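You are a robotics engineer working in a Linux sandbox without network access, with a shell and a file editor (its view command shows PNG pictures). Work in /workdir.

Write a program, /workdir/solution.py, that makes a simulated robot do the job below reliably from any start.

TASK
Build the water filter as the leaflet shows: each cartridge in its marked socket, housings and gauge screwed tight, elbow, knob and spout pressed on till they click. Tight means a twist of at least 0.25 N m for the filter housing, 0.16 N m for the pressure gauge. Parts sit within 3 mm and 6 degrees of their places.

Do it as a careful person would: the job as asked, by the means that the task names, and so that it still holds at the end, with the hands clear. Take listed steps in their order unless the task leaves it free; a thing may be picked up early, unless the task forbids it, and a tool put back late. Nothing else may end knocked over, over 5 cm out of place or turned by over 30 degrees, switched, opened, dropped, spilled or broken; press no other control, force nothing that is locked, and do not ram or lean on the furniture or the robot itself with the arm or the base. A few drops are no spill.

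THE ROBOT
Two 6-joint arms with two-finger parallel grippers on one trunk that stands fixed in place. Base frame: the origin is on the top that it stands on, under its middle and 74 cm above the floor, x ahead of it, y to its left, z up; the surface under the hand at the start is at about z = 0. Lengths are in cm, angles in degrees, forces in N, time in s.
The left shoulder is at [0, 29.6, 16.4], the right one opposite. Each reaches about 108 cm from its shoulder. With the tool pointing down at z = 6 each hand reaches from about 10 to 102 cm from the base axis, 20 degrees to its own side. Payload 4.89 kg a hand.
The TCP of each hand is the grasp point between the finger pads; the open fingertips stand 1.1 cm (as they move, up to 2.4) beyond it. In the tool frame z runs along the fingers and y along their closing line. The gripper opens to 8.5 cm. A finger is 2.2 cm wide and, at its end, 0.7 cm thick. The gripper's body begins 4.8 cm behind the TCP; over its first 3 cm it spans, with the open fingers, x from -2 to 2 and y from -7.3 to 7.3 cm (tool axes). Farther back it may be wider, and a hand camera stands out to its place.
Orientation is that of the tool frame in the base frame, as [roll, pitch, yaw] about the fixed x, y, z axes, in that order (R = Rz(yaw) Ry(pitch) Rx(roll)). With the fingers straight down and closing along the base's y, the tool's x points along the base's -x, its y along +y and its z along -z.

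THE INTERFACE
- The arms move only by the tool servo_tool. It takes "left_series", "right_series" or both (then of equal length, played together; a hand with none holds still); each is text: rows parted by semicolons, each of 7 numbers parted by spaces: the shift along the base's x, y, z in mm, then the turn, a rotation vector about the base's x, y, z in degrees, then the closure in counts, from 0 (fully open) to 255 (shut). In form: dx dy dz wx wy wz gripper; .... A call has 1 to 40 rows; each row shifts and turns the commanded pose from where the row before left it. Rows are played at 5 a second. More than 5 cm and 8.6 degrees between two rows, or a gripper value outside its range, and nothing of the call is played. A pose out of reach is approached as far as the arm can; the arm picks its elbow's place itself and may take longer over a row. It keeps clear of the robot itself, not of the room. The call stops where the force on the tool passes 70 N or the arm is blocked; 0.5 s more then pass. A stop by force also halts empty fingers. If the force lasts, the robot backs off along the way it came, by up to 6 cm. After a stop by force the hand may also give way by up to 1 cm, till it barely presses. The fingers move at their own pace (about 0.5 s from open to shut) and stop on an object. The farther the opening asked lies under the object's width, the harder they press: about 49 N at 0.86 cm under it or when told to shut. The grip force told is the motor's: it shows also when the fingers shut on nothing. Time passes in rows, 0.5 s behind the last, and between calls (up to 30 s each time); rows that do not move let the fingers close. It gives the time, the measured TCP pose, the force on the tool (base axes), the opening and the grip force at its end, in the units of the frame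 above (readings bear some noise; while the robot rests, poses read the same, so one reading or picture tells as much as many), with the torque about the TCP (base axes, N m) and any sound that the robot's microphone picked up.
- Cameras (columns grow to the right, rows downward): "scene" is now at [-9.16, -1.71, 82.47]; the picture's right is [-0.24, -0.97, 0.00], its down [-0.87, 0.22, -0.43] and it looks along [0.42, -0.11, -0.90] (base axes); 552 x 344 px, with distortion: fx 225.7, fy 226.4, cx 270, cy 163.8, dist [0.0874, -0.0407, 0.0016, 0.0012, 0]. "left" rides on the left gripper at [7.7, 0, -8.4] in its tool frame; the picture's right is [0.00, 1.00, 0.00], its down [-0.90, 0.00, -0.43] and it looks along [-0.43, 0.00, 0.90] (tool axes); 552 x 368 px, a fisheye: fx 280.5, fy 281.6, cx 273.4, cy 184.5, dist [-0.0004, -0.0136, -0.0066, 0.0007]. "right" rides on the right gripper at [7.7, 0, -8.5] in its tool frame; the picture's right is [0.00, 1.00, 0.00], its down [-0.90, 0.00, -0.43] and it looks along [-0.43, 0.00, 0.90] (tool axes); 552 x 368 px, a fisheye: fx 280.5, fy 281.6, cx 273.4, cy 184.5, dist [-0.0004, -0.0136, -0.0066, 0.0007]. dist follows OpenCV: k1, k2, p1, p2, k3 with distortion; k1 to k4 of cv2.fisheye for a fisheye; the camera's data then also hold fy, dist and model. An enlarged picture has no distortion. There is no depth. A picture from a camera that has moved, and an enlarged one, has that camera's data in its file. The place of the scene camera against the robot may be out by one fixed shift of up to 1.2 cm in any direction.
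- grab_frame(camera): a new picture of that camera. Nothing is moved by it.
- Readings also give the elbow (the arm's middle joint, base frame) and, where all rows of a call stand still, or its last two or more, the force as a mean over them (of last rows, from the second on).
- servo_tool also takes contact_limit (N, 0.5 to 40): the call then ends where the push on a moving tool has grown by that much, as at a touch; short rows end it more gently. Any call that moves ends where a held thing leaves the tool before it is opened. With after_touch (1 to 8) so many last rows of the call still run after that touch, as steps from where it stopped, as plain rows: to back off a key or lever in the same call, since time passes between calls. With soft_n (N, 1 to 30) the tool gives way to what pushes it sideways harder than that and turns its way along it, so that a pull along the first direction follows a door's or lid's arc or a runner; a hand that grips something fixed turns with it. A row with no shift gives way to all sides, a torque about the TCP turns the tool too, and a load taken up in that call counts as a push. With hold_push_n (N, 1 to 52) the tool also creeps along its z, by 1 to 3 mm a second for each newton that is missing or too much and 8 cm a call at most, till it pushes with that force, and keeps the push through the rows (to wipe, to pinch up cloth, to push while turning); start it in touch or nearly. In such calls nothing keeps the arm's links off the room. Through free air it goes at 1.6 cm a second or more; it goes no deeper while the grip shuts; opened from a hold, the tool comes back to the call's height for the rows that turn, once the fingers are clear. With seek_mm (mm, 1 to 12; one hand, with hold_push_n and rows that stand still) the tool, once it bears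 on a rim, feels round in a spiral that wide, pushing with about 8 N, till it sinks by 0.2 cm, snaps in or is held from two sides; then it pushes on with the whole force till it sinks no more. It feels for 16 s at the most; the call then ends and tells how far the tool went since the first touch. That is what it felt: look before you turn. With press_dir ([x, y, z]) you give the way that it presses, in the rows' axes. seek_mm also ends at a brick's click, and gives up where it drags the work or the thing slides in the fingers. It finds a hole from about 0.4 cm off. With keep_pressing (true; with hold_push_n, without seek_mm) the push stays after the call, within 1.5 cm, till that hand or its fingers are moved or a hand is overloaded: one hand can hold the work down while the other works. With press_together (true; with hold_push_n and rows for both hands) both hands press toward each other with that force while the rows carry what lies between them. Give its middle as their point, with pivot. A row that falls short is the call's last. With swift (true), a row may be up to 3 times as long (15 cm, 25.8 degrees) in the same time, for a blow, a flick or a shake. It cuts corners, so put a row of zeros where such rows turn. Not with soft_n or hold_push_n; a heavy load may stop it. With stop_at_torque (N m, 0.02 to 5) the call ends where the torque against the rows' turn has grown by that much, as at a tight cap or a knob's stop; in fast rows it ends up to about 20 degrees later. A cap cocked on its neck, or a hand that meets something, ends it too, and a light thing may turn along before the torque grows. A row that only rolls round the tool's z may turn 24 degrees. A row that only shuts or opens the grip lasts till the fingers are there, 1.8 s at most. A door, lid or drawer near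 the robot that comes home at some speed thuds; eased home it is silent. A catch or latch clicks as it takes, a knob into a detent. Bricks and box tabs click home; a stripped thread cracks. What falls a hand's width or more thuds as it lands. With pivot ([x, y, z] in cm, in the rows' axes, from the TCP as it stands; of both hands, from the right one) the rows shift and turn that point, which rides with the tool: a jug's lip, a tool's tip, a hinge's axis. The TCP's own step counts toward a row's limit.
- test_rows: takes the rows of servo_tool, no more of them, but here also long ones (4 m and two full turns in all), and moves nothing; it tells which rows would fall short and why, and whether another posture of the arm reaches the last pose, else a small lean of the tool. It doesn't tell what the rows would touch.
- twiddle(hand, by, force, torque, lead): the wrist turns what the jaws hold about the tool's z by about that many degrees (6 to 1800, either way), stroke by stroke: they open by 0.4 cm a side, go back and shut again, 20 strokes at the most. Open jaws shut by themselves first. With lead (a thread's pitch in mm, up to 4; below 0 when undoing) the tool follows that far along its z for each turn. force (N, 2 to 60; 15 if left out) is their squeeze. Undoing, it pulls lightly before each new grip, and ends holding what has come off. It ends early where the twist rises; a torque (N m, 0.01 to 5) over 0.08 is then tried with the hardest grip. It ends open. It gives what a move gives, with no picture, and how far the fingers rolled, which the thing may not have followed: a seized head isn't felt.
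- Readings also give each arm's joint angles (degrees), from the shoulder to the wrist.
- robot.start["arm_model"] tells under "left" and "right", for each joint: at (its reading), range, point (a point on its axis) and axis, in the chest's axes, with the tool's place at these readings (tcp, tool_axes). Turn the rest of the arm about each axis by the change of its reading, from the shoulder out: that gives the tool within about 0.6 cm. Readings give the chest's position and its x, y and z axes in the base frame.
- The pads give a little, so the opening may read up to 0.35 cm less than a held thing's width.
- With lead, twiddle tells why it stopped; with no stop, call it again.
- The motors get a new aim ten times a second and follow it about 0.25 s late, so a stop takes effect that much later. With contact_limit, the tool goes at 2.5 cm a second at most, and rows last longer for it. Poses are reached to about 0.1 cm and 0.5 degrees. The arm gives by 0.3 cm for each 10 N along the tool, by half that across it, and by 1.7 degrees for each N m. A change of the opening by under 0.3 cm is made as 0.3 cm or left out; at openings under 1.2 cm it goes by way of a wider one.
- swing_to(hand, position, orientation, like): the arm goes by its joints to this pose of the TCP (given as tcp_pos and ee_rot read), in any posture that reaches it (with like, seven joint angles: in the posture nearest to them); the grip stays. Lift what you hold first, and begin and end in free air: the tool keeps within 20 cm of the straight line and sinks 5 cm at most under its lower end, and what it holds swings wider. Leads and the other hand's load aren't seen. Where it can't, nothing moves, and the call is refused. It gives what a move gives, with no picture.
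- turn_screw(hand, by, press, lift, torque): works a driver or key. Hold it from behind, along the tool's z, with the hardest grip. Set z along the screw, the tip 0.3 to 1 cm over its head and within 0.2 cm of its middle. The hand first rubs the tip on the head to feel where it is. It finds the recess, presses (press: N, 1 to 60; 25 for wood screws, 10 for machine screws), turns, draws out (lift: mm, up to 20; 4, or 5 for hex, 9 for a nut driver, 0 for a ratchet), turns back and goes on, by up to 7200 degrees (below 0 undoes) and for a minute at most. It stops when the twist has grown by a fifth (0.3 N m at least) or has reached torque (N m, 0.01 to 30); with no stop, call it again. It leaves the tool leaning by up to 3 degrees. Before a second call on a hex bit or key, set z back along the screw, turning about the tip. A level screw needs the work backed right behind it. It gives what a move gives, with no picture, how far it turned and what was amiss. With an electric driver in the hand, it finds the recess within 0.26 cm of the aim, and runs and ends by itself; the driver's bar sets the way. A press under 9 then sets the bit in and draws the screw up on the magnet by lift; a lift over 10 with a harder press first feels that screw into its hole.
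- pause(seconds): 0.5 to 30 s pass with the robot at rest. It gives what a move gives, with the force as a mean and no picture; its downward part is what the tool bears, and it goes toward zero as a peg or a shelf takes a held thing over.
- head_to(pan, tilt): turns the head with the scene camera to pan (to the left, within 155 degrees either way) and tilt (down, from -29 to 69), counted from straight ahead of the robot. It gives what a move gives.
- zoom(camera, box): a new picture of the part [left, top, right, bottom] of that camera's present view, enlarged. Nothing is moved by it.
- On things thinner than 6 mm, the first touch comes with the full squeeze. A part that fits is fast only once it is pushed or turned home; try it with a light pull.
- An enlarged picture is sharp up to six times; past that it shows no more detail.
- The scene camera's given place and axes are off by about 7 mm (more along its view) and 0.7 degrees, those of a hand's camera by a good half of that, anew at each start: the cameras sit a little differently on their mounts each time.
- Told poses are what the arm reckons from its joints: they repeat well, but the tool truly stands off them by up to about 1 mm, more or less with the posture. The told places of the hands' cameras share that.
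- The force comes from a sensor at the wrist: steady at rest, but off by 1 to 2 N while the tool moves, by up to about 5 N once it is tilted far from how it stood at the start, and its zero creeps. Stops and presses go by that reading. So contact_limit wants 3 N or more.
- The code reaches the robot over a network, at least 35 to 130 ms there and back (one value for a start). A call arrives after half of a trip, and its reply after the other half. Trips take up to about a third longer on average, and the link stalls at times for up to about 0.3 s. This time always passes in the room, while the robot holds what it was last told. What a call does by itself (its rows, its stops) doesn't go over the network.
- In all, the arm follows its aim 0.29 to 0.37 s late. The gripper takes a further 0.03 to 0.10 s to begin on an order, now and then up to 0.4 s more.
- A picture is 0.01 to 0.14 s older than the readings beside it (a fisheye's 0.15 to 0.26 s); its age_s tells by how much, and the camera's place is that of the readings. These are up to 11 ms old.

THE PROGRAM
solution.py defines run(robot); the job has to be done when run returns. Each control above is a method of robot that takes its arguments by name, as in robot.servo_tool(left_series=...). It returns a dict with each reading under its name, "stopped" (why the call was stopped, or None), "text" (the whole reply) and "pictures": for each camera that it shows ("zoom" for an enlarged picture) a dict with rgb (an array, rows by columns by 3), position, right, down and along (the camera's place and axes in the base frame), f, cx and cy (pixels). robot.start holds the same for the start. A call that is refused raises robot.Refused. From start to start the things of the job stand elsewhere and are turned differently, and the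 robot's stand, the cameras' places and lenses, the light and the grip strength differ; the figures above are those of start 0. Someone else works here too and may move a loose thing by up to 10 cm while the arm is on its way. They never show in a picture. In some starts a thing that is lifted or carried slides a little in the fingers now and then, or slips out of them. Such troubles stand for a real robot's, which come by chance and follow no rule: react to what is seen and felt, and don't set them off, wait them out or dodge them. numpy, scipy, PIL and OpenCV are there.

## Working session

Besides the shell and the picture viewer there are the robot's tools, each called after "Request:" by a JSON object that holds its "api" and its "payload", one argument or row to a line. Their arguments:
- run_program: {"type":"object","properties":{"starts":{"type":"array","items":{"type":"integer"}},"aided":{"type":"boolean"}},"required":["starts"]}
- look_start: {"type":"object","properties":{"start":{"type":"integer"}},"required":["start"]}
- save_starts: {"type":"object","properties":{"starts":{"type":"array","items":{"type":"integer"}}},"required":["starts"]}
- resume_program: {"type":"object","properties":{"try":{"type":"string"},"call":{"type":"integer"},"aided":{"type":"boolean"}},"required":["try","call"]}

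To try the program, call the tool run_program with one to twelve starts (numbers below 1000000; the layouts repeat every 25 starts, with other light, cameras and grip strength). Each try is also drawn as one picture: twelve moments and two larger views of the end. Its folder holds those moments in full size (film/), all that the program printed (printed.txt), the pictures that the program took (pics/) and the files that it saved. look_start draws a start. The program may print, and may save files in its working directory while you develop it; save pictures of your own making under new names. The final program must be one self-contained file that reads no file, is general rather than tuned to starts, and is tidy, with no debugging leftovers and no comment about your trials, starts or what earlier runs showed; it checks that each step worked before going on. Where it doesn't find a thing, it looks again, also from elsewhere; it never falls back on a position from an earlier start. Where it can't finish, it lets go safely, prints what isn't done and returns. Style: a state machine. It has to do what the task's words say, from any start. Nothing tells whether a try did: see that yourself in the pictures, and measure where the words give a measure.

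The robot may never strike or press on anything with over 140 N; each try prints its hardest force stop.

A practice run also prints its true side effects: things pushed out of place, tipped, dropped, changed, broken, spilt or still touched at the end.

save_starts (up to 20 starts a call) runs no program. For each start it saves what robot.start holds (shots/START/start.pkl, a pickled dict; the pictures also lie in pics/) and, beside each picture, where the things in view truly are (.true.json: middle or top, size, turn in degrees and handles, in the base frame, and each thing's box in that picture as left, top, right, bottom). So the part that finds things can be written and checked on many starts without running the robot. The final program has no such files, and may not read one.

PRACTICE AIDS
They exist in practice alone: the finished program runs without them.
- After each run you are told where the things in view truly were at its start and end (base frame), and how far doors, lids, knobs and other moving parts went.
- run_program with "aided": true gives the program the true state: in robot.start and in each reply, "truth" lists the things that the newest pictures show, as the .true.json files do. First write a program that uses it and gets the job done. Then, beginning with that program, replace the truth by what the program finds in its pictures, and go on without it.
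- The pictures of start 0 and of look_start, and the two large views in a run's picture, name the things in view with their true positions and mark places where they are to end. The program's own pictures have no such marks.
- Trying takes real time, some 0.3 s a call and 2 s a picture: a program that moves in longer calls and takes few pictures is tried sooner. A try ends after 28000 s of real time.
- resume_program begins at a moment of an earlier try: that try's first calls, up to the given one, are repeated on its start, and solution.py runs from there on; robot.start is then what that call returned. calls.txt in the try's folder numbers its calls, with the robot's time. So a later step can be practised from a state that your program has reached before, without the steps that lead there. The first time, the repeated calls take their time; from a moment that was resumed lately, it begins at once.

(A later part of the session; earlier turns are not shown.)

```bash
cd /workdir && cat src/i_job.py
```

```text
# ----------------------------------------------------------------------------
# The job: a state machine. Each state does its part, checks it and gives the next state.
# ----------------------------------------------------------------------------
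DOWN = [0, 0, -1]
TRIES = 8  # setbacks within one step before the robot gives up


class Job:
    def __init__(self, robot):
        self.rig = Rig(robot)
        self.eyes = Eyes(self.rig)
        self.planner = Planner(self.rig)
        self.steps = list(STEPS)
        self.setbacks = 0
        self.fast = False  # whether the part of this step was felt or heard to be fast
        self.part = self.hand = self.grip = self.watcher = None
        self.side_views = []
        self.unloaded = np.zeros(3)

    def run(self):
        state = self.check_shoulders
        while state:
            try:
                state = state()
            except (Setback, self.rig.robot.Refused) as trouble:
                print("setback:", trouble)
                self.setbacks += 1
                state = self.recover if self.setbacks < TRIES else self.give_up

    @property
    def step(self):
        return self.steps[0]

    def loose(self, kind):
        return [thing for thing in self.rig.standing(self.eyes.mounted) if thing.kind == kind]

    # --- getting to know the table ---
    def check_shoulders(self):
        self.rig.floor = UNSEEN_FLOOR
        for hand in HANDS:
            self.eyes.check_shoulder(hand)
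        return self.survey

    def survey(self):
        rig, eyes = self.rig, self.eyes
        views = eyes.overview(all_round(24) if self.setbacks else -EZ)
        tall, rig.things = [thing for thing in rig.things if thing.kind in TALL], []
        found = eyes.discover("base", views, TABLE, 1, 0.1)
        eyes.discover("leaflet", views, BACK, 1, 0.0)
        rig.things += tall
        if not found:
            raise Setback("the base isn't to be seen")
        base, rig.floor = found[0][1], TRAVEL_FLOOR + 1
        for hand in HANDS:
            if eyes.calibrate(hand, base, views) < GLIMPSED:
                raise Setback(f"the {hand} camera doesn't make out the base")
        eyes.base, rig.things, rig.floor = base, [base], TRAVEL_FLOOR
        found = eyes.discover("leaflet", views, BACK, 1, 0.0)
        for kind, count in eyes.missing().items():
            found += eyes.discover(kind, views, TABLE, count, 0.1)
        for score, thing in found:
            if score < SEEN and thing.kind not in FURNITURE and not eyes.examine(thing):
                eyes.forget(thing)
        return self.next_step

    def search(self):
        """Looks for all that isn't accounted for: round where it was, then all over the table."""
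        eyes = self.eyes
        for views, spots in eyes.sweeps():
            eyes.take_stock(views)
            for kind, count in eyes.missing().items():
                eyes.discover(kind, views, spots, count, 0.4 if kind in FURNITURE else 0.2, searching=True)
            if not eyes.missing():
                break
        eyes.lost.clear()
        if not self.loose(self.step.kind):
            print(f"no {self.step.kind} is to be found")
            return self.give_up
        return self.next_step

    # --- fetching a part ---
    def next_step(self):
        self.part, self.fast = None, False
        if not self.steps:
            return self.finish
        if self.eyes.lost or not self.loose(self.step.kind):
            return self.search
        self.part = min(self.loose(self.step.kind), key=lambda thing: norm(thing.centre - self.eyes.base.centre))
        return self.locate

    def locate(self):
        self.side_views = self.eyes.examine(self.part)
        if not self.side_views:
            raise Setback(f"the {self.part.kind} isn't where it was")
        return self.pick

    def pick(self):
        rig, part = self.rig, self.part
        choice = self.planner.pick(part, self.step, self.eyes.base)
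        if not choice:
            raise Setback(f"neither hand can take the {part.kind}")
        self.hand, self.grip, part.T, leads_on = choice
        hand, away = self.hand, -(part.T @ self.grip.T)[:3, 2]
        rig.jaws(hand, self.grip.opening)
        rig.approach(hand, part.T @ self.grip.T, away)
        rig.feel(hand, shifted(part.T @ self.grip.T, 5 * away))
        view = self.eyes.cameras[hand].view(part.centre, 2 * part.shape.reach + 4)
        if self.eyes.follow(part, [view], 0.4) < SEEN or self.eyes.follow(part, self.side_views + [view], 0.3) < SEEN:
            raise Setback(f"the {part.kind} isn't where it was")
        self.grasp(hand, self.grip)
        rig.hold(hand, part, self.grip)
        if rig.feel(hand, shifted(rig.tool(hand), 2 * EZ), 0.4, 7):
            self.let_go()
            raise Setback(f"the {part.kind} is stuck")
        rig.withdraw(hand, unit(away + EZ))
        return self.onward() if leads_on else self.set_aside

    def onward(self):
        return self.carry if self.grip.way == "top" and self.mount_plan()[0] < np.inf else self.pass_over

    def grasp(self, hand, grip):
        """Feels its way in to the part from close by, and shuts on it."""
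        rig, goal = self.rig, self.part.T @ grip.T
        inward, self.unloaded = goal[:3, 2], rig.force(hand)
        deeper = 0.3 * (self.part.kind == "gasket")  # down to what it lies on
        touched = rig.line(hand, shifted(goal, -3.5 * inward), 0.5)["stopped"] or rig.feel(hand, shifted(goal, -inward), 0.4, 4)
        touched = touched or rig.feel(hand, shifted(goal, deeper * inward), 0.1, 3.5)
        if touched:
            rig.ease(hand, self.unloaded)
        if (goal - rig.tool(hand))[:3, 3] @ inward > 0.3:
            raise Setback(f"the {hand} hand met something on its way to the {self.part.kind}")
        rig.jaws(hand, grip.squeeze)
        if not -0.35 < rig.gap(hand) - grip.width < 0.35 or rig.gap(hand) < grip.squeeze + 0.15:
            raise Setback(f"the {hand} hand has no proper hold on the {self.part.kind}")

    def mount_plan(self):
        in_hand = self.rig.load[self.hand][1]
        return self.planner.mount(self.hand, self.part, inv(in_hand), self.grip.opening, self.step, self.eyes.base)

    def pass_over(self):
        rig, eyes, part = self.rig, self.eyes, self.part
        giver, taker = self.hand, OTHER[self.hand]
        taken, place = self.planner.meeting(giver, self.grip, self.step, eyes.base)
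        rig.make_way(giver, rig.arms[giver].solve(place @ inv(rig.load[giver][1])))
        rig.travel(giver, place @ inv(rig.load[giver][1]))
        rig.jaws(taker, taken.opening)
        rig.travel(taker, part.T @ taken.T @ pose(-8 * EZ))
        for spread, back in ((0.8, 4.5), (0.3, 3.5)):
            views = [camera.view(part.centre, 2 * part.shape.reach + 4) for camera in eyes.cameras.values()]
            eyes.weigh_up(giver, views, spread)
            rig.line(taker, part.T @ taken.T @ pose(-back * EZ), 1.0)
        self.grasp(taker, taken)
        rig.load[giver] = None
        rig.hold(taker, part, taken)
        rig.jaws(giver, self.grip.opening)
        self.hand, self.grip = taker, taken
        rig.line(giver, rig.tool(giver) @ pose(-9 * EZ), 1.0)
        return self.carry

    def set_aside(self):
        """Puts the part down on open table, to be taken afresh."""
        rig, hand, part = self.rig, self.hand, self.part
        place = self.planner.resting_place(hand, self.grip.opening)
        goal = place @ inv(rig.load[hand][1])
        rig.approach(hand, shifted(goal, 0.5 * EZ), EZ)
        self.unloaded = rig.force(hand)
        if not rig.feel(hand, shifted(goal, 1.5 * EZ)):
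            rig.feel(hand, shifted(goal, -1.5 * EZ), 0.2, 3.5)
        self.let_go()
        part.T = rested(part.kind, part.T, [])
        rig.withdraw(hand, -rig.tool(hand)[:3, 2], 4.0)
        return self.next_step

    # --- mounting it ---
    def over_seat(self, height):
        """The tool's pose at which the held part stands straight over its seat, with its foot at a height."""
        seat = self.step.seat(self.eyes.base, height)
        if self.part.shape.round:
            seat[:3, :3] = rot_between(self.part.T[:3, 2], EZ) @ self.part.T[:3, :3]
        return seat @ inv(self.rig.load[self.hand][1])

    def carry(self):
        rig, eyes, hand, step = self.rig, self.eyes, self.hand, self.step
        cost, spin = self.mount_plan()
        if cost == np.inf:
            raise Setback(f"the {hand} hand can't bring the {self.part.kind} to its seat")
        low = step.seat(eyes.base, step.rim + 1) @ spin @ inv(rig.load[hand][1])
        rig.approach(hand, low, EZ)
        self.watch([rig.joints(hand), rig.arms[hand].solve(low)])
        return self.aim

    def watch(self, others):
        """Brings the free hand's camera to where it sees the seat from the side, clear of the working arm's postures."""
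        eyes, step = self.eyes, self.step
        own_side = yaw_of(self.rig.tool(self.hand)[:3, 0]) + 180
        wanted = [sight_line(own_side + turn, 55) for turn in (70, -70, 110, -110)]
        port = step.seat(eyes.base, step.rim + 0.5)[:3, 3]
        self.watcher = eyes.station(port, 24, wanted, (OTHER[self.hand],), skip=[eyes.base, *self.under()], others=others)

    def under(self):
        """The parts that are already in the seat of this step."""
        seat = self.step.seat(self.eyes.base, 0)[:2, 3]
        return [thing for thing in self.eyes.mounted if norm(thing.T[:2, 3] - seat) < 1]

    def seat_views(self):
        seat = self.step.seat(self.eyes.base, self.step.home)[:3, 3]
        size = max(22, 2 * norm(self.part.centre - seat) + 12)
        cameras = [self.eyes.cameras[self.hand]] + [self.watcher] * bool(self.watcher)
        return [camera.view((seat + self.part.centre) / 2, size) for camera in cameras]

    def sight(self, spread):
        """Measures how the held part stands to the base."""
        views = self.seat_views()
        if self.eyes.anchor(views, spread) < GLIMPSED:
            raise Setback("the base isn't where it was")
        self.eyes.weigh_up(self.hand, [view.closer(self.part) for view in views], spread)

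    def aim(self):
        rig, hand = self.rig, self.hand
        self.sight(0.9)
        rig.line(hand, self.over_seat(self.part.T[2, 3]), 1.0)
        for _ in range(4):
            goal = self.over_seat(self.step.rim + 1)
            if rig.feel(hand, goal):
                raise Setback(f"the {self.part.kind} met something above its seat")
            rig.settle(hand, goal)
            self.sight(0.3)
            shift, turn = difference(self.part.T, self.over_seat(self.part.T[2, 3]) @ rig.load[hand][1])
            if norm(shift) < 0.2 and norm(turn) < 3:
                rig.settle(hand, self.over_seat(self.step.rim + 0.6))
                return self.insert
        raise Setback(f"the {self.part.kind} won't stay over its seat")

    def push(self, newtons, count=6, **options):
        return self.rig.stand(self.hand, count, hold_push_n=newtons, press_dir=DOWN, **options)

    def let_go(self):
        rig = self.rig
        rig.ease(self.hand, self.unloaded)
        rig.load[self.hand] = None
        rig.jaws(self.hand, max(self.grip.width + 1.0, 1.6))

    def insert(self):
        rig, hand, step = self.rig, self.hand, self.step
        self.unloaded, rig.clicked = rig.force(hand), False
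        rig.feel(hand, self.over_seat(step.home - 0.2), 0.12, 3.5)
        for options in ({}, {}, {"seek_mm": 5}) if step.fastening != "strip down" else ():
            self.push(9, **options)
            if self.part.T[2, 3] < step.entered:
                break
        if self.part.T[2, 3] > step.entered:
            raise Setback(f"the {self.part.kind} doesn't go into its seat")
        if step.fastening == "screw":
            self.start_thread()
        elif step.fastening != "strip down":
            for newtons in (22, 35, 50)[:3 if step.kind == "spout" else 2]:
                if not rig.clicked:
                    self.push(newtons)
        self.let_go()
        self.eyes.mounted.append(self.part)
        self.clear_of_part()
        self.fast = step.fastening == "click" and rig.clicked
        return self.inspect if self.fast else self.fastening()

    def fastening(self):
        return {"strip down": self.strip_down, "screw": self.screw}.get(self.step.fastening, self.press)

    def start_thread(self):
        """Gives the part its first turn in the grip that brought it."""
        rig, hand = self.rig, self.hand
        poses = np.array([turned(rig.tool(hand), -5 * k * EZ, self.part.T[:3, 3]) for k in range(1, 19)])
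        Q = rig.arms[hand].solve(poses)
        rig.make_way(hand, Q)
        good = (rig.room(hand, Q, self.grip.opening, None, [self.part]) > 0.4) & (np.abs(Q[:, 5] - rig.joints(hand)[5]) < 120)
        if good[0]:
            rig.play(hand, list(poses[:int(np.cumprod(good).sum())]), hold_push_n=9, press_dir=DOWN)

    def stand_over(self, height, gap):
        """The hand, its poses all round and their costs for working on the part from straight above."""
        point = self.step.seat(self.eyes.base, height + fingertip(gap))[:3, 3]
        self.hand, poses, costs = self.planner.upright(point, gap, (self.hand, OTHER[self.hand]), [self.part, self.eyes.base])
        return poses, costs + np.abs(self.rig.arms[self.hand].solve(poses)[:, 5] - self.rig.joints(self.hand)[5]) / 10

    def come_down(self, goal, gap, above):
        """Brings the empty hand, at an opening, to a little above a pose."""
        rig, hand = self.rig, self.hand
        rig.jaws(hand, gap)
        rig.travel(hand, shifted(goal, above * EZ))
        rig.settle(hand, shifted(goal, above * EZ))
        self.unloaded = rig.force(hand)

    def clear_of_part(self):
        """Draws the open hand straight back, till its fingers are above the part."""
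        rig, hand = self.rig, self.hand
        top = apply(self.part.T, self.part.shape.skin)[:, 2].max()
        away = -rig.tool(hand)[:3, 2]
        rig.line(hand, shifted(rig.tool(hand), max(top + 4.5 - rig.tool(hand)[2, 3], 0) / away[2] * away), 1.0)

    def strip_down(self):
        """Strips the gasket down its collar with the fingertips, from two sides."""
        rig = self.rig
        poses, costs = self.stand_over(self.step.home + 0.5, 5.0)
        first = int(np.argmin(np.nan_to_num(costs + np.roll(costs, -6), nan=np.inf)))
        for goal in (poses[first], poses[(first + 6) % 24]):
            self.come_down(goal, 5.05, 2.2)
            rig.feel(self.hand, shifted(goal, -0.4 * EZ), 0.2, 12)
            high = rig.tool(self.hand)[2, 3] - goal[2, 3]
            rig.ease(self.hand, self.unloaded)
            rig.line(self.hand, shifted(goal, 2.5 * EZ), 1.0)
            if high > 0.3:
                raise Setback("the gasket doesn't go down its collar")
        self.fast = True
        return self.inspect

    def press(self):
        """Presses the part home with the shut fingertips."""
        rig, step = self.rig, self.step
        poses, costs = self.stand_over(step.home + self.part.shape.skin[:, 2].max(), 0.0)
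        hand, goal = self.hand, poses[np.nanargmin(costs)]
        self.come_down(goal, 0.0, step.rim - step.home + 0.6)
        rig.feel(hand, shifted(goal, -0.3 * EZ), 0.2, 4)
        self.push(50, 8)
        for _ in range(2 * (step.fastening == "click")):
            if not rig.clicked:
                self.push(52, 12)
        high = rig.tool(hand)[2, 3] - goal[2, 3]
        rig.ease(hand, self.unloaded)
        rig.line(hand, shifted(goal, 2.5 * EZ), 1.0)
        self.fast = rig.clicked if step.fastening == "click" else high < 0.25
        if not self.fast:
            raise Setback(f"the {self.part.kind} doesn't go home")
        return self.inspect

    def screw(self):
        """Turns the part stroke by stroke in a light grip, which slips before the thread can strip, till it is tight."""
        rig, step = self.rig, self.step
        width, height, depth = HOLDS[step.kind]["top"]
        poses, costs = self.stand_over(step.home + height - depth + 0.2, width + 1.0)
        hand, rolls = self.hand, self.rig.arms[self.hand].solve(poses)[:, 5]
        runs = [np.cumprod([np.isfinite(costs[k - j]) and abs(rolls[k - j] - rolls[k]) < 170 for j in range(11)]).sum()
                for k in range(24)]
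        first = int(np.argmax(runs - np.nan_to_num(costs) / 1000))
        start, stroke = poses[first], 15 * (runs[first] - 1)
        if stroke < 30:
            raise Setback(f"there is no room to turn the {step.kind}")
        rig.make_way(hand, rig.arms[hand].solve(poses[first - np.arange(runs[first])]))
        self.come_down(start, width + 1.0, 4.0)
        if rig.feel(hand, start, 0.4):
            raise Setback(f"the {hand} hand met something on its way to the {step.kind}")
        free = rig.torque(hand)[2]
        for _ in range(int(2200 / stroke)):
            rig.jaws(hand, width - 0.3)
            T = rig.aims[hand]
            turn = [turned(shifted(T, -0.1 * k / stroke * EZ), -k * EZ) for k in np.arange(7.5, stroke + 1, 7.5)]
            if rig.play(hand, turn, stop_at_torque=0.8 * step.tight)["stopped"]:
                self.fast = self.tighten(free, turn[-1])
            else:  # a hand that is off the part's axis is dragged round it
                orbit = (rot(-stroke * EZ) - np.eye(3))[:2, :2]
                off = np.linalg.solve(orbit, (rig.tool(hand) - T)[:2, 3]) * min(stroke / 150, 1) ** 2
                start, rig.aims[hand] = shifted(start, -np.append(off, 0).clip(-0.1, 0.1)), turn[-1]
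            rig.play(hand, [width + 1.0] + ([] if self.fast else between(rig.aims[hand], start, int(stroke / 22) + 1)))
            if self.fast:
                self.clear_of_part()
                return self.inspect
            rig.settle(hand, start)
        raise Setback(f"the {step.kind} doesn't come tight")

    def tighten(self, free, limit):
        """Creeps on in a firmer grip till the twist is well over what is asked. Tells whether it got there."""
        rig, hand = self.rig, self.hand
        rig.jaws(hand, HOLDS[self.step.kind]["top"][0] - 0.6)
        twists = [0.0]
        while len(twists) < 20 and difference(rig.tool(hand), limit)[1][2] < 8:
            rig.play(hand, [turned(rig.aims[hand], -1.2 * EZ)])
            twists.append(rig.torque(hand)[2] - free)
            if min(twists[-2:]) > 1.4 * self.step.tight:
                return True
        return False

    def inspect(self):
        """Looks how the part sits in its place."""
        rig, eyes, step, part = self.rig, self.eyes, self.step, self.part
        rig.withdraw(self.hand, EZ)
        self.watch([rig.joints(self.hand)])
        part.T = step.seat(eyes.base, step.home)
        views = self.seat_views()
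        if eyes.anchor(views, 0.5) < GLIMPSED:
            raise Setback("the base isn't where it was")
        score, shift, turn = eyes.seating(part, [view.closer(part) for view in views])
        if score < GLIMPSED or norm(shift[:2]) > 0.6:
            eyes.forget(part)
            raise Setback(f"the {part.kind} isn't in its seat")
        if not self.fast:
            return self.fastening()
        if shift[2] > 0.3 or norm(turn) > 5:
            self.fast = False
            raise Setback(f"the {part.kind} doesn't sit right")
        self.steps.pop(0)
        self.setbacks = 0
        return self.next_step

    # --- when something has gone wrong ---
    def free(self, hand):
        """Gets a hand out into free air; it lets go of a part that is stuck."""
        rig = self.rig
        if rig.load[hand] and abs(rig.gap(hand) - self.grip.width) > 0.4:
            rig.load[hand] = None
        if rig.room(hand, rig.joints(hand), floor=rig.floor, margin=-100)[0] > TRAVEL_ROOM:
            return
        if rig.load[hand] and rig.feel(hand, shifted(rig.tool(hand), 2 * EZ), 0.3, 8):
            self.let_go()
        if not rig.load[hand]:
            rig.jaws(hand, rig.gap(hand) + 1.0)
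            rig.withdraw(hand, -rig.tool(hand)[:3, 2])
        rig.withdraw(hand, EZ)

    def recover(self):
        """Frees the hands, looks how things stand and takes up the step again from there."""
        rig, eyes, part = self.rig, self.eyes, self.part
        for hand in sorted(HANDS, key=lambda hand: bool(rig.load[hand])):
            self.free(hand)
        if not eyes.base:
            return self.survey
        held = any(rig.load.values())
        at_seat = part in rig.things and norm((part.T - self.step.seat(eyes.base, 0))[:2, 3]) < 1
        if part in rig.things and not held and not at_seat:
            eyes.forget(part)
        if (held or at_seat) and not eyes.refind_base():
            raise Setback("the base isn't to be seen")
        if held:
            return self.onward() if self.setbacks % 3 else self.set_aside
        if at_seat and part not in eyes.mounted:
            eyes.mounted.append(part)
        return self.inspect if at_seat else self.next_step

    def give_up(self):
        """Puts down what is held, clears the hands away and tells what is left undone."""
        for action in (*[functools.partial(self.free, hand) for hand in HANDS], self.set_aside, self.finish):
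            try:
                if action != self.set_aside or any(self.rig.load.values()):
                    action()
            except (Setback, self.rig.robot.Refused) as trouble:
                print("setback:", trouble)
        print("not done:", ", ".join(step.kind for step in self.steps))
        return None

    def finish(self):
        for hand in HANDS:
            self.rig.travel(hand, self.rig.parks(hand)[0], polite=True)
        return None


def run(robot):
    Job(robot).run()
```

```bash
cd /workdir && cat src/b_shapes.py src/e_views.py
```

```text
# ----------------------------------------------------------------------------
# Shapes: turned profiles, boxes and printed marks, with their outlines
# ----------------------------------------------------------------------------
# How a material looks against the table (log brightness, log red/green, log blue/green, share of edge pixels),
# and how much that varies. Of what lies around a thing, all that is known is that it is plain.
MATERIALS = {
    "around": ((0, 0, 0, 0), (9, 9, 9, 0.035)),
    "white": ((0.38, 0.02, -0.045, 0), (0.24, 0.035, 0.04, 9)),
    "paper": ((0.24, 0.03, -0.06, 0.2), (0.3, 0.06, 0.07, 0.08)),
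    "grey": ((-0.2, 0.0, -0.02, 0), (0.28, 0.04, 0.05, 9)),
    "chrome": ((-0.05, 0.03, -0.03, 0), (0.33, 0.05, 0.06, 9)),
    "slate": ((-0.35, 0.01, 0.02, 0), (0.24, 0.03, 0.03, 9)),
    "black": ((-0.88, 0.02, 0.01, 0), (0.2, 0.03, 0.035, 9)),
    "hole": ((-1.1, 0.0, -0.05, 0), (0.45, 0.15, 0.15, 9)),
    "blue": ((-0.22, -0.36, 0.39, 0), (0.28, 0.14, 0.1, 9)),
    "clear": ((0.0, -0.16, 0.14, 0), (0.26, 0.05, 0.05, 9)),
    "green": ((-0.45, -0.49, -0.32, 0), (0.28, 0.12, 0.08, 9)),
    "red": ((-0.44, 0.62, -0.24, 0), (0.3, 0.15, 0.08, 9)),
    "brass": ((-0.32, 0.24, -0.59, 0), (0.3, 0.09, 0.17, 9)),
    "wood": ((-0.2, 0.2, -0.29, 0), (0.36, 0.05, 0.07, 9)),
}
MATERIAL = {name: k for k, name in enumerate(MATERIALS)}
LOOKS, SPREADS = np.array(list(MATERIALS.values()), np.float32).transpose(1, 0, 2)
SPREADS_IN_HAND = SPREADS * np.float32([2.5, 1.3, 1.3, 30])  # in the fingers' shade, before any background
DIRECTIONS = np.array([np.sqrt(1 - z * z) * heading(137.5 * k) + z * EZ for k, z in enumerate(np.linspace(-1, 1, 260))])


def some(array, count):
    return array[np.linspace(0, len(array) - 1, count).astype(int)]


def ring(centre, axis, radius, spacing):
    """Points and tangents round a circle."""
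    count = int(max(8, 2 * np.pi * round(radius, 1) / spacing))
    phase = (np.arange(count)[:, None] + 0.5) * 2 * np.pi / count
    u = across(axis)
    v = np.cross(axis, u)
    return centre + radius * (np.cos(phase) * u + np.sin(phase) * v), np.cos(phase) * v - np.sin(phase) * u


class Shape:
    """A rigid thing in its own frame. It can be ray-cast and tells its outline from any eye."""

    def __init__(self):
        self.strips = []  # cone strips: origin, axis, r0, z0, r1, z1, material
        self.circles = []  # centre, axis, radius
        self.boxes = []  # pose, half sizes, material
        self.marks = []  # flat rectangles on a top face: centre, half sizes, material
        self.lines = []  # two ends

    def lathe(self, origin, axis, profile, material):
        """Profile points are (r, z) or (r, z, material from there on)."""
        origin, axis = np.array(origin, float), unit(axis)
        for a, b in zip(profile, profile[1:]):
            material = a[2] if len(a) > 2 else material
            self.strips.append([*origin, *axis, a[0], a[1], b[0], b[1], MATERIAL[material]])
        self.circles += [(origin + axis * p[1], axis, p[0]) for p in profile if p[0] > 0.05]
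        return self

    def tube(self, points, radius, material):
        for a, b in zip(np.array(points, float), np.array(points[1:], float)):
            self.strips.append([*a, *unit(b - a), radius, -0.05, radius, norm(b - a) + 0.05, MATERIAL[material]])
        return self

    def box(self, centre, half, material, lean=0.0):
        T, half = twist([*centre, lean, 0, 0]), np.array(half, float)
        self.boxes.append((T, half, MATERIAL[material]))
        for k in range(3):
            for i, j in ((1, 1), (1, -1), (-1, 1), (-1, -1)):
                middle, reach = np.roll([0, i, j], k) * half, np.eye(3)[k] * half
                self.lines.append(apply(T, [middle - reach, middle + reach]))
        return self

    def mark(self, centre, half, material):
        centre = np.array(centre, float)
        self.marks.append((centre, half, MATERIAL[material]))
        corners = [centre + [i * half, j * half, 0] for i, j in ((1, 1), (1, -1), (-1, -1), (-1, 1))]
        self.lines += [(0.85 * a + 0.15 * b, 0.15 * a + 0.85 * b) for a, b in zip(corners, corners[1:] + corners[:1])]
        return self

    def cast(self, eye, rays):
        """Distance, material and surface normal where each ray first meets the shape."""
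        depth = np.full(len(rays), np.inf)
        material = np.zeros(len(rays), int)
        normal = np.zeros((len(rays), 3))
        if len(self.strips):
            S = self.strips
            offset, axis = eye - S[:, :3], S[:, 3:6]
            r0, z0, r1, z1 = S[:, 6:10].T
            flat = np.abs(z1 - z0) < 1e-6
            slope = (r1 - r0) / np.where(flat, 1.0, z1 - z0)
            oz, dz, od = (offset * axis).sum(1), rays @ axis.T, rays @ offset.T
            oo, reach = (offset ** 2).sum(1) - oz ** 2, r0 + slope * (oz - z0)
            a = 1 - dz ** 2 * (1 + slope ** 2)
            b = od - oz * dz - reach * slope * dz
            with np.errstate(all="ignore"):
                root = np.sqrt(b * b - a * (oo - reach ** 2))
                t = np.full(a.shape, np.inf)
                for tried in ((-b - root) / a, (-b + root) / a):
                    z = oz + tried * dz
                    t = np.where(((z - z0) * (z - z1) <= 0) & (tried > 0) & (tried < t), tried, t)
                level = (z0 - oz) / dz
                r2 = oo + 2 * level * (od - oz * dz) + level ** 2 * (1 - dz ** 2)
                t = np.where(flat, np.where(((r2 - r0 ** 2) * (r2 - r1 ** 2) <= 0) & (level > 0), level, np.inf), t)
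            k = t.argmin(1)
            depth = t[np.arange(len(rays)), k]
            hit = np.isfinite(depth)
            local = offset[k] + rays * np.where(hit, depth, 0)[:, None]
            radial = unit(local - axis[k] * (local * axis[k]).sum(1)[:, None])
            normal = unit(radial * (z1 - z0)[k, None] - axis[k] * (r1 - r0)[k, None]) * hit[:, None]
            material = np.where(hit, S[k, 10], 0).astype(int)
        for T, half, stuff in self.boxes:
            with np.errstate(all="ignore"):
                ends = (np.array([[-half], [half]]) - apply(inv(T), eye)) / (rays @ T[:3, :3])
            enter, leave = ends.min(0), ends.max(0).min(1)
            t = enter.max(1)
            hit = (t < leave) & (t > 0) & (t < depth)
            depth[hit], material[hit], normal[hit] = t[hit], stuff, T[:3, :3].T[enter.argmax(1)][hit]
        for centre, half, stuff in self.marks:
            spot = eye + rays * np.where(np.isfinite(depth), depth, 0)[:, None] - centre
            material[(np.abs(spot) < [half, half, 0.15]).all(1)] = stuff
        return depth, material, normal

    def finish(self):
        """Works out what stays the same once all pieces are added."""
        self.strips = np.array(self.strips).reshape(-1, 11)
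        skin = [apply(T, half * np.array(np.meshgrid(*[np.linspace(-1, 1, int(k) + 2) for k in half])).reshape(3, -1).T)
                for T, half, _ in self.boxes]
        for strip in self.strips:
            origin, axis, (r0, z0, r1, z1) = strip[:3], strip[3:6], strip[6:10]
            for share in np.linspace(0, 1, int(abs(z1 - z0)) + 2):
                skin.append(ring(origin + axis * (z0 + share * (z1 - z0)), axis, r0 + share * (r1 - r0), 0.9)[0])
        skin = np.vstack(skin)
        self.skin = skin[np.unique(np.round(skin / 0.6), axis=0, return_index=True)[1]]
        self.centre = (skin.min(0) + skin.max(0)) / 2
        self.round = not self.boxes and not self.strips[:, [0, 1, 3, 4]].any()
        self.reach = np.linalg.norm(skin - self.centre, axis=1).max()
        return self

    def distance(self, points):
        """How far points lie outside the shape, taken as solid."""
        beyond = [np.abs(apply(inv(T), points)) - half for T, half, _ in self.boxes]
        S = self.strips[np.abs(self.strips[:, 9] - self.strips[:, 7]) > 0.05]
        local = points[:, None] - S[:, :3]
        z = (local * S[:, 3:6]).sum(-1)
        r = np.sqrt(np.maximum((local ** 2).sum(-1) - z ** 2, 0)) - np.maximum(S[:, 6], S[:, 8])
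        z = np.abs(z - (S[:, 7] + S[:, 9]) / 2) - np.abs(S[:, 9] - S[:, 7]) / 2
        beyond = np.concatenate([np.stack([r, z, 0 * z - 99], -1)] + [b[:, None] for b in beyond], 1)
        return (np.linalg.norm(np.maximum(beyond, 0), axis=-1) + np.minimum(beyond.max(-1), 0)).min(1)

    def outline(self, eye, spacing):
        """Points and tangents along every curve that may show as an edge."""
        rings = [ring(centre, axis, radius, spacing) for centre, axis, radius in self.circles]
        points, tangents = [r[0] for r in rings], [r[1] for r in rings]
        lines = list(self.lines)
        for strip in self.strips:
            origin, axis, (r0, z0, r1, z1) = strip[:3], strip[3:6], strip[6:10]
            height = (eye - origin) @ axis
            side = eye - origin - height * axis
            if abs(z1 - z0) > 0.22:
                cosine = (r0 + (r1 - r0) / (z1 - z0) * (height - z0)) / (norm(side) + 1e-9)
                for sign in (1, -1) if abs(cosine) < 1 else ():
                    radial = cosine * unit(side) + sign * np.sqrt(1 - cosine ** 2) * np.cross(axis, unit(side))
                    lines.append((origin + axis * z0 + r0 * radial, origin + axis * z1 + r1 * radial))
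        for a, b in lines:
            count = int(max(1, round(norm(b - a) / spacing)))
            points.append(a + np.outer((np.arange(count) + 0.5) / count, b - a))
            tangents.append(np.tile(unit(b - a), (count, 1)))
        return np.vstack(points), np.vstack(tangents)

    def edges(self, eye, count):
        """Points, tangents and weights of the edges that show from an eye."""
        points, tangents = self.outline(eye, 14 * self.reach / count)
        far = np.linalg.norm(points - eye, axis=1)
        aside = 0.04 * unit(np.cross(points - eye, tangents))
        (d0, m0, n0), (d1, m1, n1) = (self.cast(eye, unit(points + side - eye)) for side in (aside, -aside))
        d0, d1 = np.minimum(d0 - far, 99), np.minimum(d1 - far, 99)
        shown = np.maximum(d0, d1) > -0.12
        weights = np.where(m0 != m1, 1.0, 0.4 * (m0 > 0) * ((np.abs((n0 * n1).sum(1)) < 0.75) | (np.abs(d0 - d1) > 0.5))) * shown
        return points[weights > 0], tangents[weights > 0], weights[weights > 0]

    @functools.lru_cache(maxsize=None)
    def probes(self, direction):
        """What to test in a picture taken from one of the DIRECTIONS: edges, and spots with their materials."""
        toward = DIRECTIONS[direction]
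        eye = self.centre + (25 + 2 * self.reach) * toward
        span = 1.1 * self.reach + 1.2
        grid = np.mgrid[-1:1:48j, -1:1:48j].reshape(2, -1).T @ [across(toward), np.cross(toward, across(toward))]
        rays = unit(self.centre + span * grid - eye)
        depth, material, _ = self.cast(eye, rays)
        patches = material.reshape(48, 48)
        even = (ndimage.minimum_filter(patches, 2) == ndimage.maximum_filter(patches, 2)).ravel()
        inner = np.flatnonzero((material > 0) & (even | ((even * material > 0).sum() < 30)))
        off, nearest = ndimage.distance_transform_edt(patches == 0, span / 24, return_indices=True)
        outer = np.flatnonzero(np.abs(off - 0.8 - span / 20) < span / 30)
        spots = np.concatenate([some(inner, 32), some(outer, 20)])
        depth = depth.reshape(48, 48)[tuple(nearest)].ravel()
        points, tangents, weights = self.edges(eye, 200)
        crowd = cdist(unit(points - eye), unit(points - eye)) * (25 + 2 * self.reach) < 0.12 * self.reach
        shares = np.cumsum(weights / crowd.sum(1))
        chosen = np.searchsorted(shares, (np.arange(64) + 0.5) / 64 * shares[-1])
        edges = points[chosen].astype(np.float32), tangents[chosen].astype(np.float32)
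        return *edges, (eye + rays[spots] * depth[spots, None]).astype(np.float32), material[spots]


# ----------------------------------------------------------------------------
# Seeing: the hands' cameras and their enlarged pictures
# ----------------------------------------------------------------------------
def sight_line(azimuth, slant):
    """A direction that leans by so many degrees from straight down."""
    return heading(azimuth) * np.sin(np.radians(slant)) - EZ * np.cos(np.radians(slant))


SIGHTS = np.array([-EZ] + [sight_line(azimuth, slant) for slant in (12, 24, 36, 48, 62) for azimuth in range(0, 360, 30)])


def camera_pose(picture):
    return frame(picture["position"], picture["along"], picture["down"])


class Camera:
    """A camera. Its error is the correction of its told place, in the frame of what carries it."""

    def __init__(self, rig, name):
        self.rig, self.name = rig, name
        self.lens = rig.robot.start["pictures"][name]
        self.place = inv(self.carrier()) @ camera_pose(self.lens)
        self.error = np.eye(4)
        self.table = np.zeros(4)  # how the table looks to it

    def carrier(self):
        return np.eye(4)

    def view(self, point, size):
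        """An enlarged picture of a square of this size round a point."""
        x, y, z = local = apply(inv(self.carrier() @ self.error @ self.place), point)
        lens, off_axis = self.lens, np.arctan2(np.hypot(x, y), z)
        height, width = lens["rgb"].shape[:2]
        middle = np.array([lens["cx"], lens["cy"]]) + lens["f"] * off_axis * unit([x, y])
        half = min(max(lens["f"] * np.arctan(size / 2 / norm(local)), 40), height / 2 - 1)
        middle = np.clip(middle, half, [width - half, height - half])
        box = [int(v) for v in (*(middle - half), *(middle - half + int(2 * half)))]
        return View(self.rig.note(self.rig.robot.zoom(camera=self.name, box=box))["pictures"]["zoom"], self)

    def learn_table(self, views):
        """Takes the look of the table from the views, of which it fills the most."""
        spots = np.mgrid[-4:60:2, -50:51:2, :1].reshape(3, -1).T
        looks = []
        for view in views:
            view.expect(self.rig.things)
            row, column, seen = view.shows(apply(inv(view.T), spots))
            looks.append(view.colours[row, column][seen])
        if sum(map(len, looks)) > 20:
            self.table = np.median(np.vstack(looks), 0)


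class HeadCamera(Camera):
    def face(self, point):
        x, y, z = point - self.place[:3, 3]
        self.rig.note(self.rig.robot.head_to(pan=yaw_of([x, y]), tilt=min(yaw_of([np.hypot(x, y), -z]), 68.0)))
        self.place = camera_pose(self.rig.note(self.rig.robot.grab_frame(camera=self.name))["pictures"][self.name])


class HandCamera(Camera):
    def __init__(self, rig, hand):
        super().__init__(rig, hand)
        raised = twist([0, 0, 0, -11, 0, 0]) @ inv(self.place)  # the fingers fill the picture's lower part
        self.aims = np.array([[frame((0, 0, 0), sight, heading(yaw)) @ raised for yaw in range(0, 360, 30)] for sight in SIGHTS])

    def carrier(self):
        return self.rig.tool(self.name)

    def vantage(self, point, distance, wanted, yaw=None, skip=(), others=None):
        """The cost and the joints of the best posture that shows a point from about a wanted side, or None.

        It keeps clear of the other arm at all the joints given as others."""
        rig, hand = self.rig, self.name
        others = [rig.aside(hand)] if others is None else others
        eyes = point - distance * SIGHTS
        Q = rig.arms[hand].solve(moved(self.aims, eyes[:, None]))
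        cost = np.degrees(np.arccos(np.clip(SIGHTS @ unit(np.atleast_2d(wanted)).T, -1, 1))).min(1)
        line = point - np.linspace(3, distance, 30)[:, None] * SIGHTS[:, None]
        cost += 60 * (rig.room_for(line, 0.0, skip, floor=-9) < 0.8)
        a, b, r = rig.arms[OTHER[hand]].links(others[0])
        for ends, radii in (((a[:13], b[:13]), r[:13]), (POLE[:2], POLE[2])):
            cost += 60 * (segment_gaps(eyes[:, None], line[:, :1], *ends) - radii < 1).any(1)
        cost = cost[:, None] + np.abs(Q - rig.joints(hand)).sum(-1) / 40
        if yaw is not None:
            cost += np.abs(wrap(np.arange(0, 360, 30) - yaw)) / 4
        order = np.argsort(cost, axis=None)[:np.isfinite(cost).sum()]
        for first in range(0, len(order), 24):
            batch = np.unravel_index(order[first:first + 24], cost.shape)
            a, b, r = rig.arms[hand].links(Q[batch])
            ends = eyes[batch[0], None] + 6 * SIGHTS[batch[0], None], line[batch[0], :1]
            good = (segment_gaps(*ends, a[:, :8], b[:, :8]) - r[:8] > 1.5).all(1)
            for other in others:
                good &= rig.room(hand, Q[batch], floor=rig.floor, other=other) > TRAVEL_ROOM + 0.5
            if good.any():
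                return cost[batch][good.argmax()], Q[batch][good.argmax()]
        return None


class View:
    """A picture without distortion, and how the robot stood when it was taken."""

    def __init__(self, picture, camera):
        rig = camera.rig
        self.camera, self.rgb = camera, picture["rgb"]
        self.f, self.middle = picture["f"], np.array([picture["cx"], picture["cy"]])
        self.tools = {hand: rig.tool(hand) for hand in HANDS}
        self.gaps = {hand: rig.gap(hand) for hand in HANDS}
        self.links = {hand: rig.arms[hand].links(rig.joints(hand)) for hand in HANDS}
        self.carrier = camera.carrier()
        self.told = inv(self.carrier) @ camera_pose(picture)

    def closer(self, thing):
        """A close view of a thing from the same place, while the robot still stands so."""
        view = self.camera.view(thing.centre, 2 * thing.shape.reach + 4)
        view.carrier = self.carrier
        return view

    @property
    def T(self):
        return self.carrier @ self.camera.error @ self.told

    def logs(self):
        return cv2.GaussianBlur(np.log(self.rgb.astype(np.float32) + 20), (0, 0), 1.0)

    def colours(self):
        """The look of each pixel, as in MATERIALS but not yet set against the table."""
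        red, green, blue = cv2.GaussianBlur(self.logs, (0, 0), 1.2).transpose(2, 0, 1)
        busy = cv2.blur((self.edge_distance.min(0) == 0).astype(np.float32), (11, 11))
        return np.dstack([(red + green + blue) / 3, red - green, blue - green, busy])

    def edge_distance(self):
        """For eight directions, how many pixels away the nearest edge of that direction is."""
        dx, dy = (cv2.Sobel(self.logs, -1, *order) / 8 for order in ((1, 0), (0, 1)))
        strength = np.hypot(dx, dy)
        level = 4000 * np.clip(2.2 * np.median(strength.max(2)), 0.012, 0.02)
        edges = cv2.Canny(*[(4000 * d).astype(np.int16) for d in (dx, dy)], level, 1.6 * level, L2gradient=True) > 0
        dx, dy = (np.take_along_axis(d, strength.argmax(2)[..., None], 2)[..., 0] for d in (dx, dy))
        direction = np.arctan2(dx, -dy) * 8 / np.pi
        free = [~(edges & (np.abs((direction - k + 4) % 8 - 4) < 1.1)) for k in range(8)]
        return np.array([cv2.distanceTransform(f.astype(np.uint8), cv2.DIST_L2, 3).clip(0, 255) for f in free], np.uint8)

    def pixels(self, local):
        """Where points in the camera's frame show."""
        return local[..., :2] / np.maximum(local[..., 2:], 0.5) * self.f + self.middle

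    def rays(self, pixels):
        return unit(np.column_stack([(pixels - self.middle) / self.f, np.ones(len(pixels))])) @ self.T[:3, :3].T

    def expect(self, things):
        """Works out how far the camera sees in each direction before it meets the robot or one of these things."""
        eye, self.range = self.T[:3, 3], np.full((self.rgb.shape[0] // 4, self.rgb.shape[1] // 4), 999.0)
        rays = self.rays(np.mgrid[:self.range.shape[1], :self.range.shape[0]].T.reshape(-1, 2) * 4 + 1.5)
        depth = self.range.reshape(-1)
        solids = [(thing.shape, thing.T) for thing in things]
        capsules = list(zip(*POLE))
        for hand in HANDS:
            solids.append((hand_shape(round(self.gaps[hand], 1)), self.tools[hand]))
            capsules += list(zip(*self.links[hand]))[:7 if hand == self.camera.name else 11]
        for a, b, radius in capsules:
            for centre in np.linspace(a, b, int(2 * norm(b - a) / radius) + 2) - eye:
                ahead = rays @ centre
                covered = (ahead > 0) & (centre @ centre - ahead ** 2 < (1.2 * radius + 0.4) ** 2)
                depth[covered] = np.minimum(depth[covered], norm(centre) - radius)
        for shape, T in solids:
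            centre = apply(T, shape.centre) - eye
            near = np.flatnonzero(centre @ centre - np.maximum(rays @ centre, 0) ** 2 < shape.reach ** 2)
            if len(near):
                depth[near] = np.minimum(depth[near], shape.cast(apply(inv(T), eye), rays[near] @ T[:3, :3])[0])
        self.range = np.pad(ndimage.minimum_filter(self.range, 3)[1:-1, 1:-1], 1)

    def shows(self, local):
        """The pixels (row, column) of points in the camera's frame, and whether they are in plain view."""
        u = self.pixels(local) + 0.5
        row, column = (u[..., k].clip(0, 4 * self.range.shape[1 - k] - 1).astype(int) for k in (1, 0))
        far = np.sqrt((local * local).sum(-1))
        return row, column, (far < self.range[row >> 2, column >> 2] + 0.9) & (local[..., 2] > 2)

    def share(self, thing):
        """How much of a thing is in plain view."""
        return self.shows(apply(inv(self.T) @ thing.T, thing.shape.skin))[2].mean()
```

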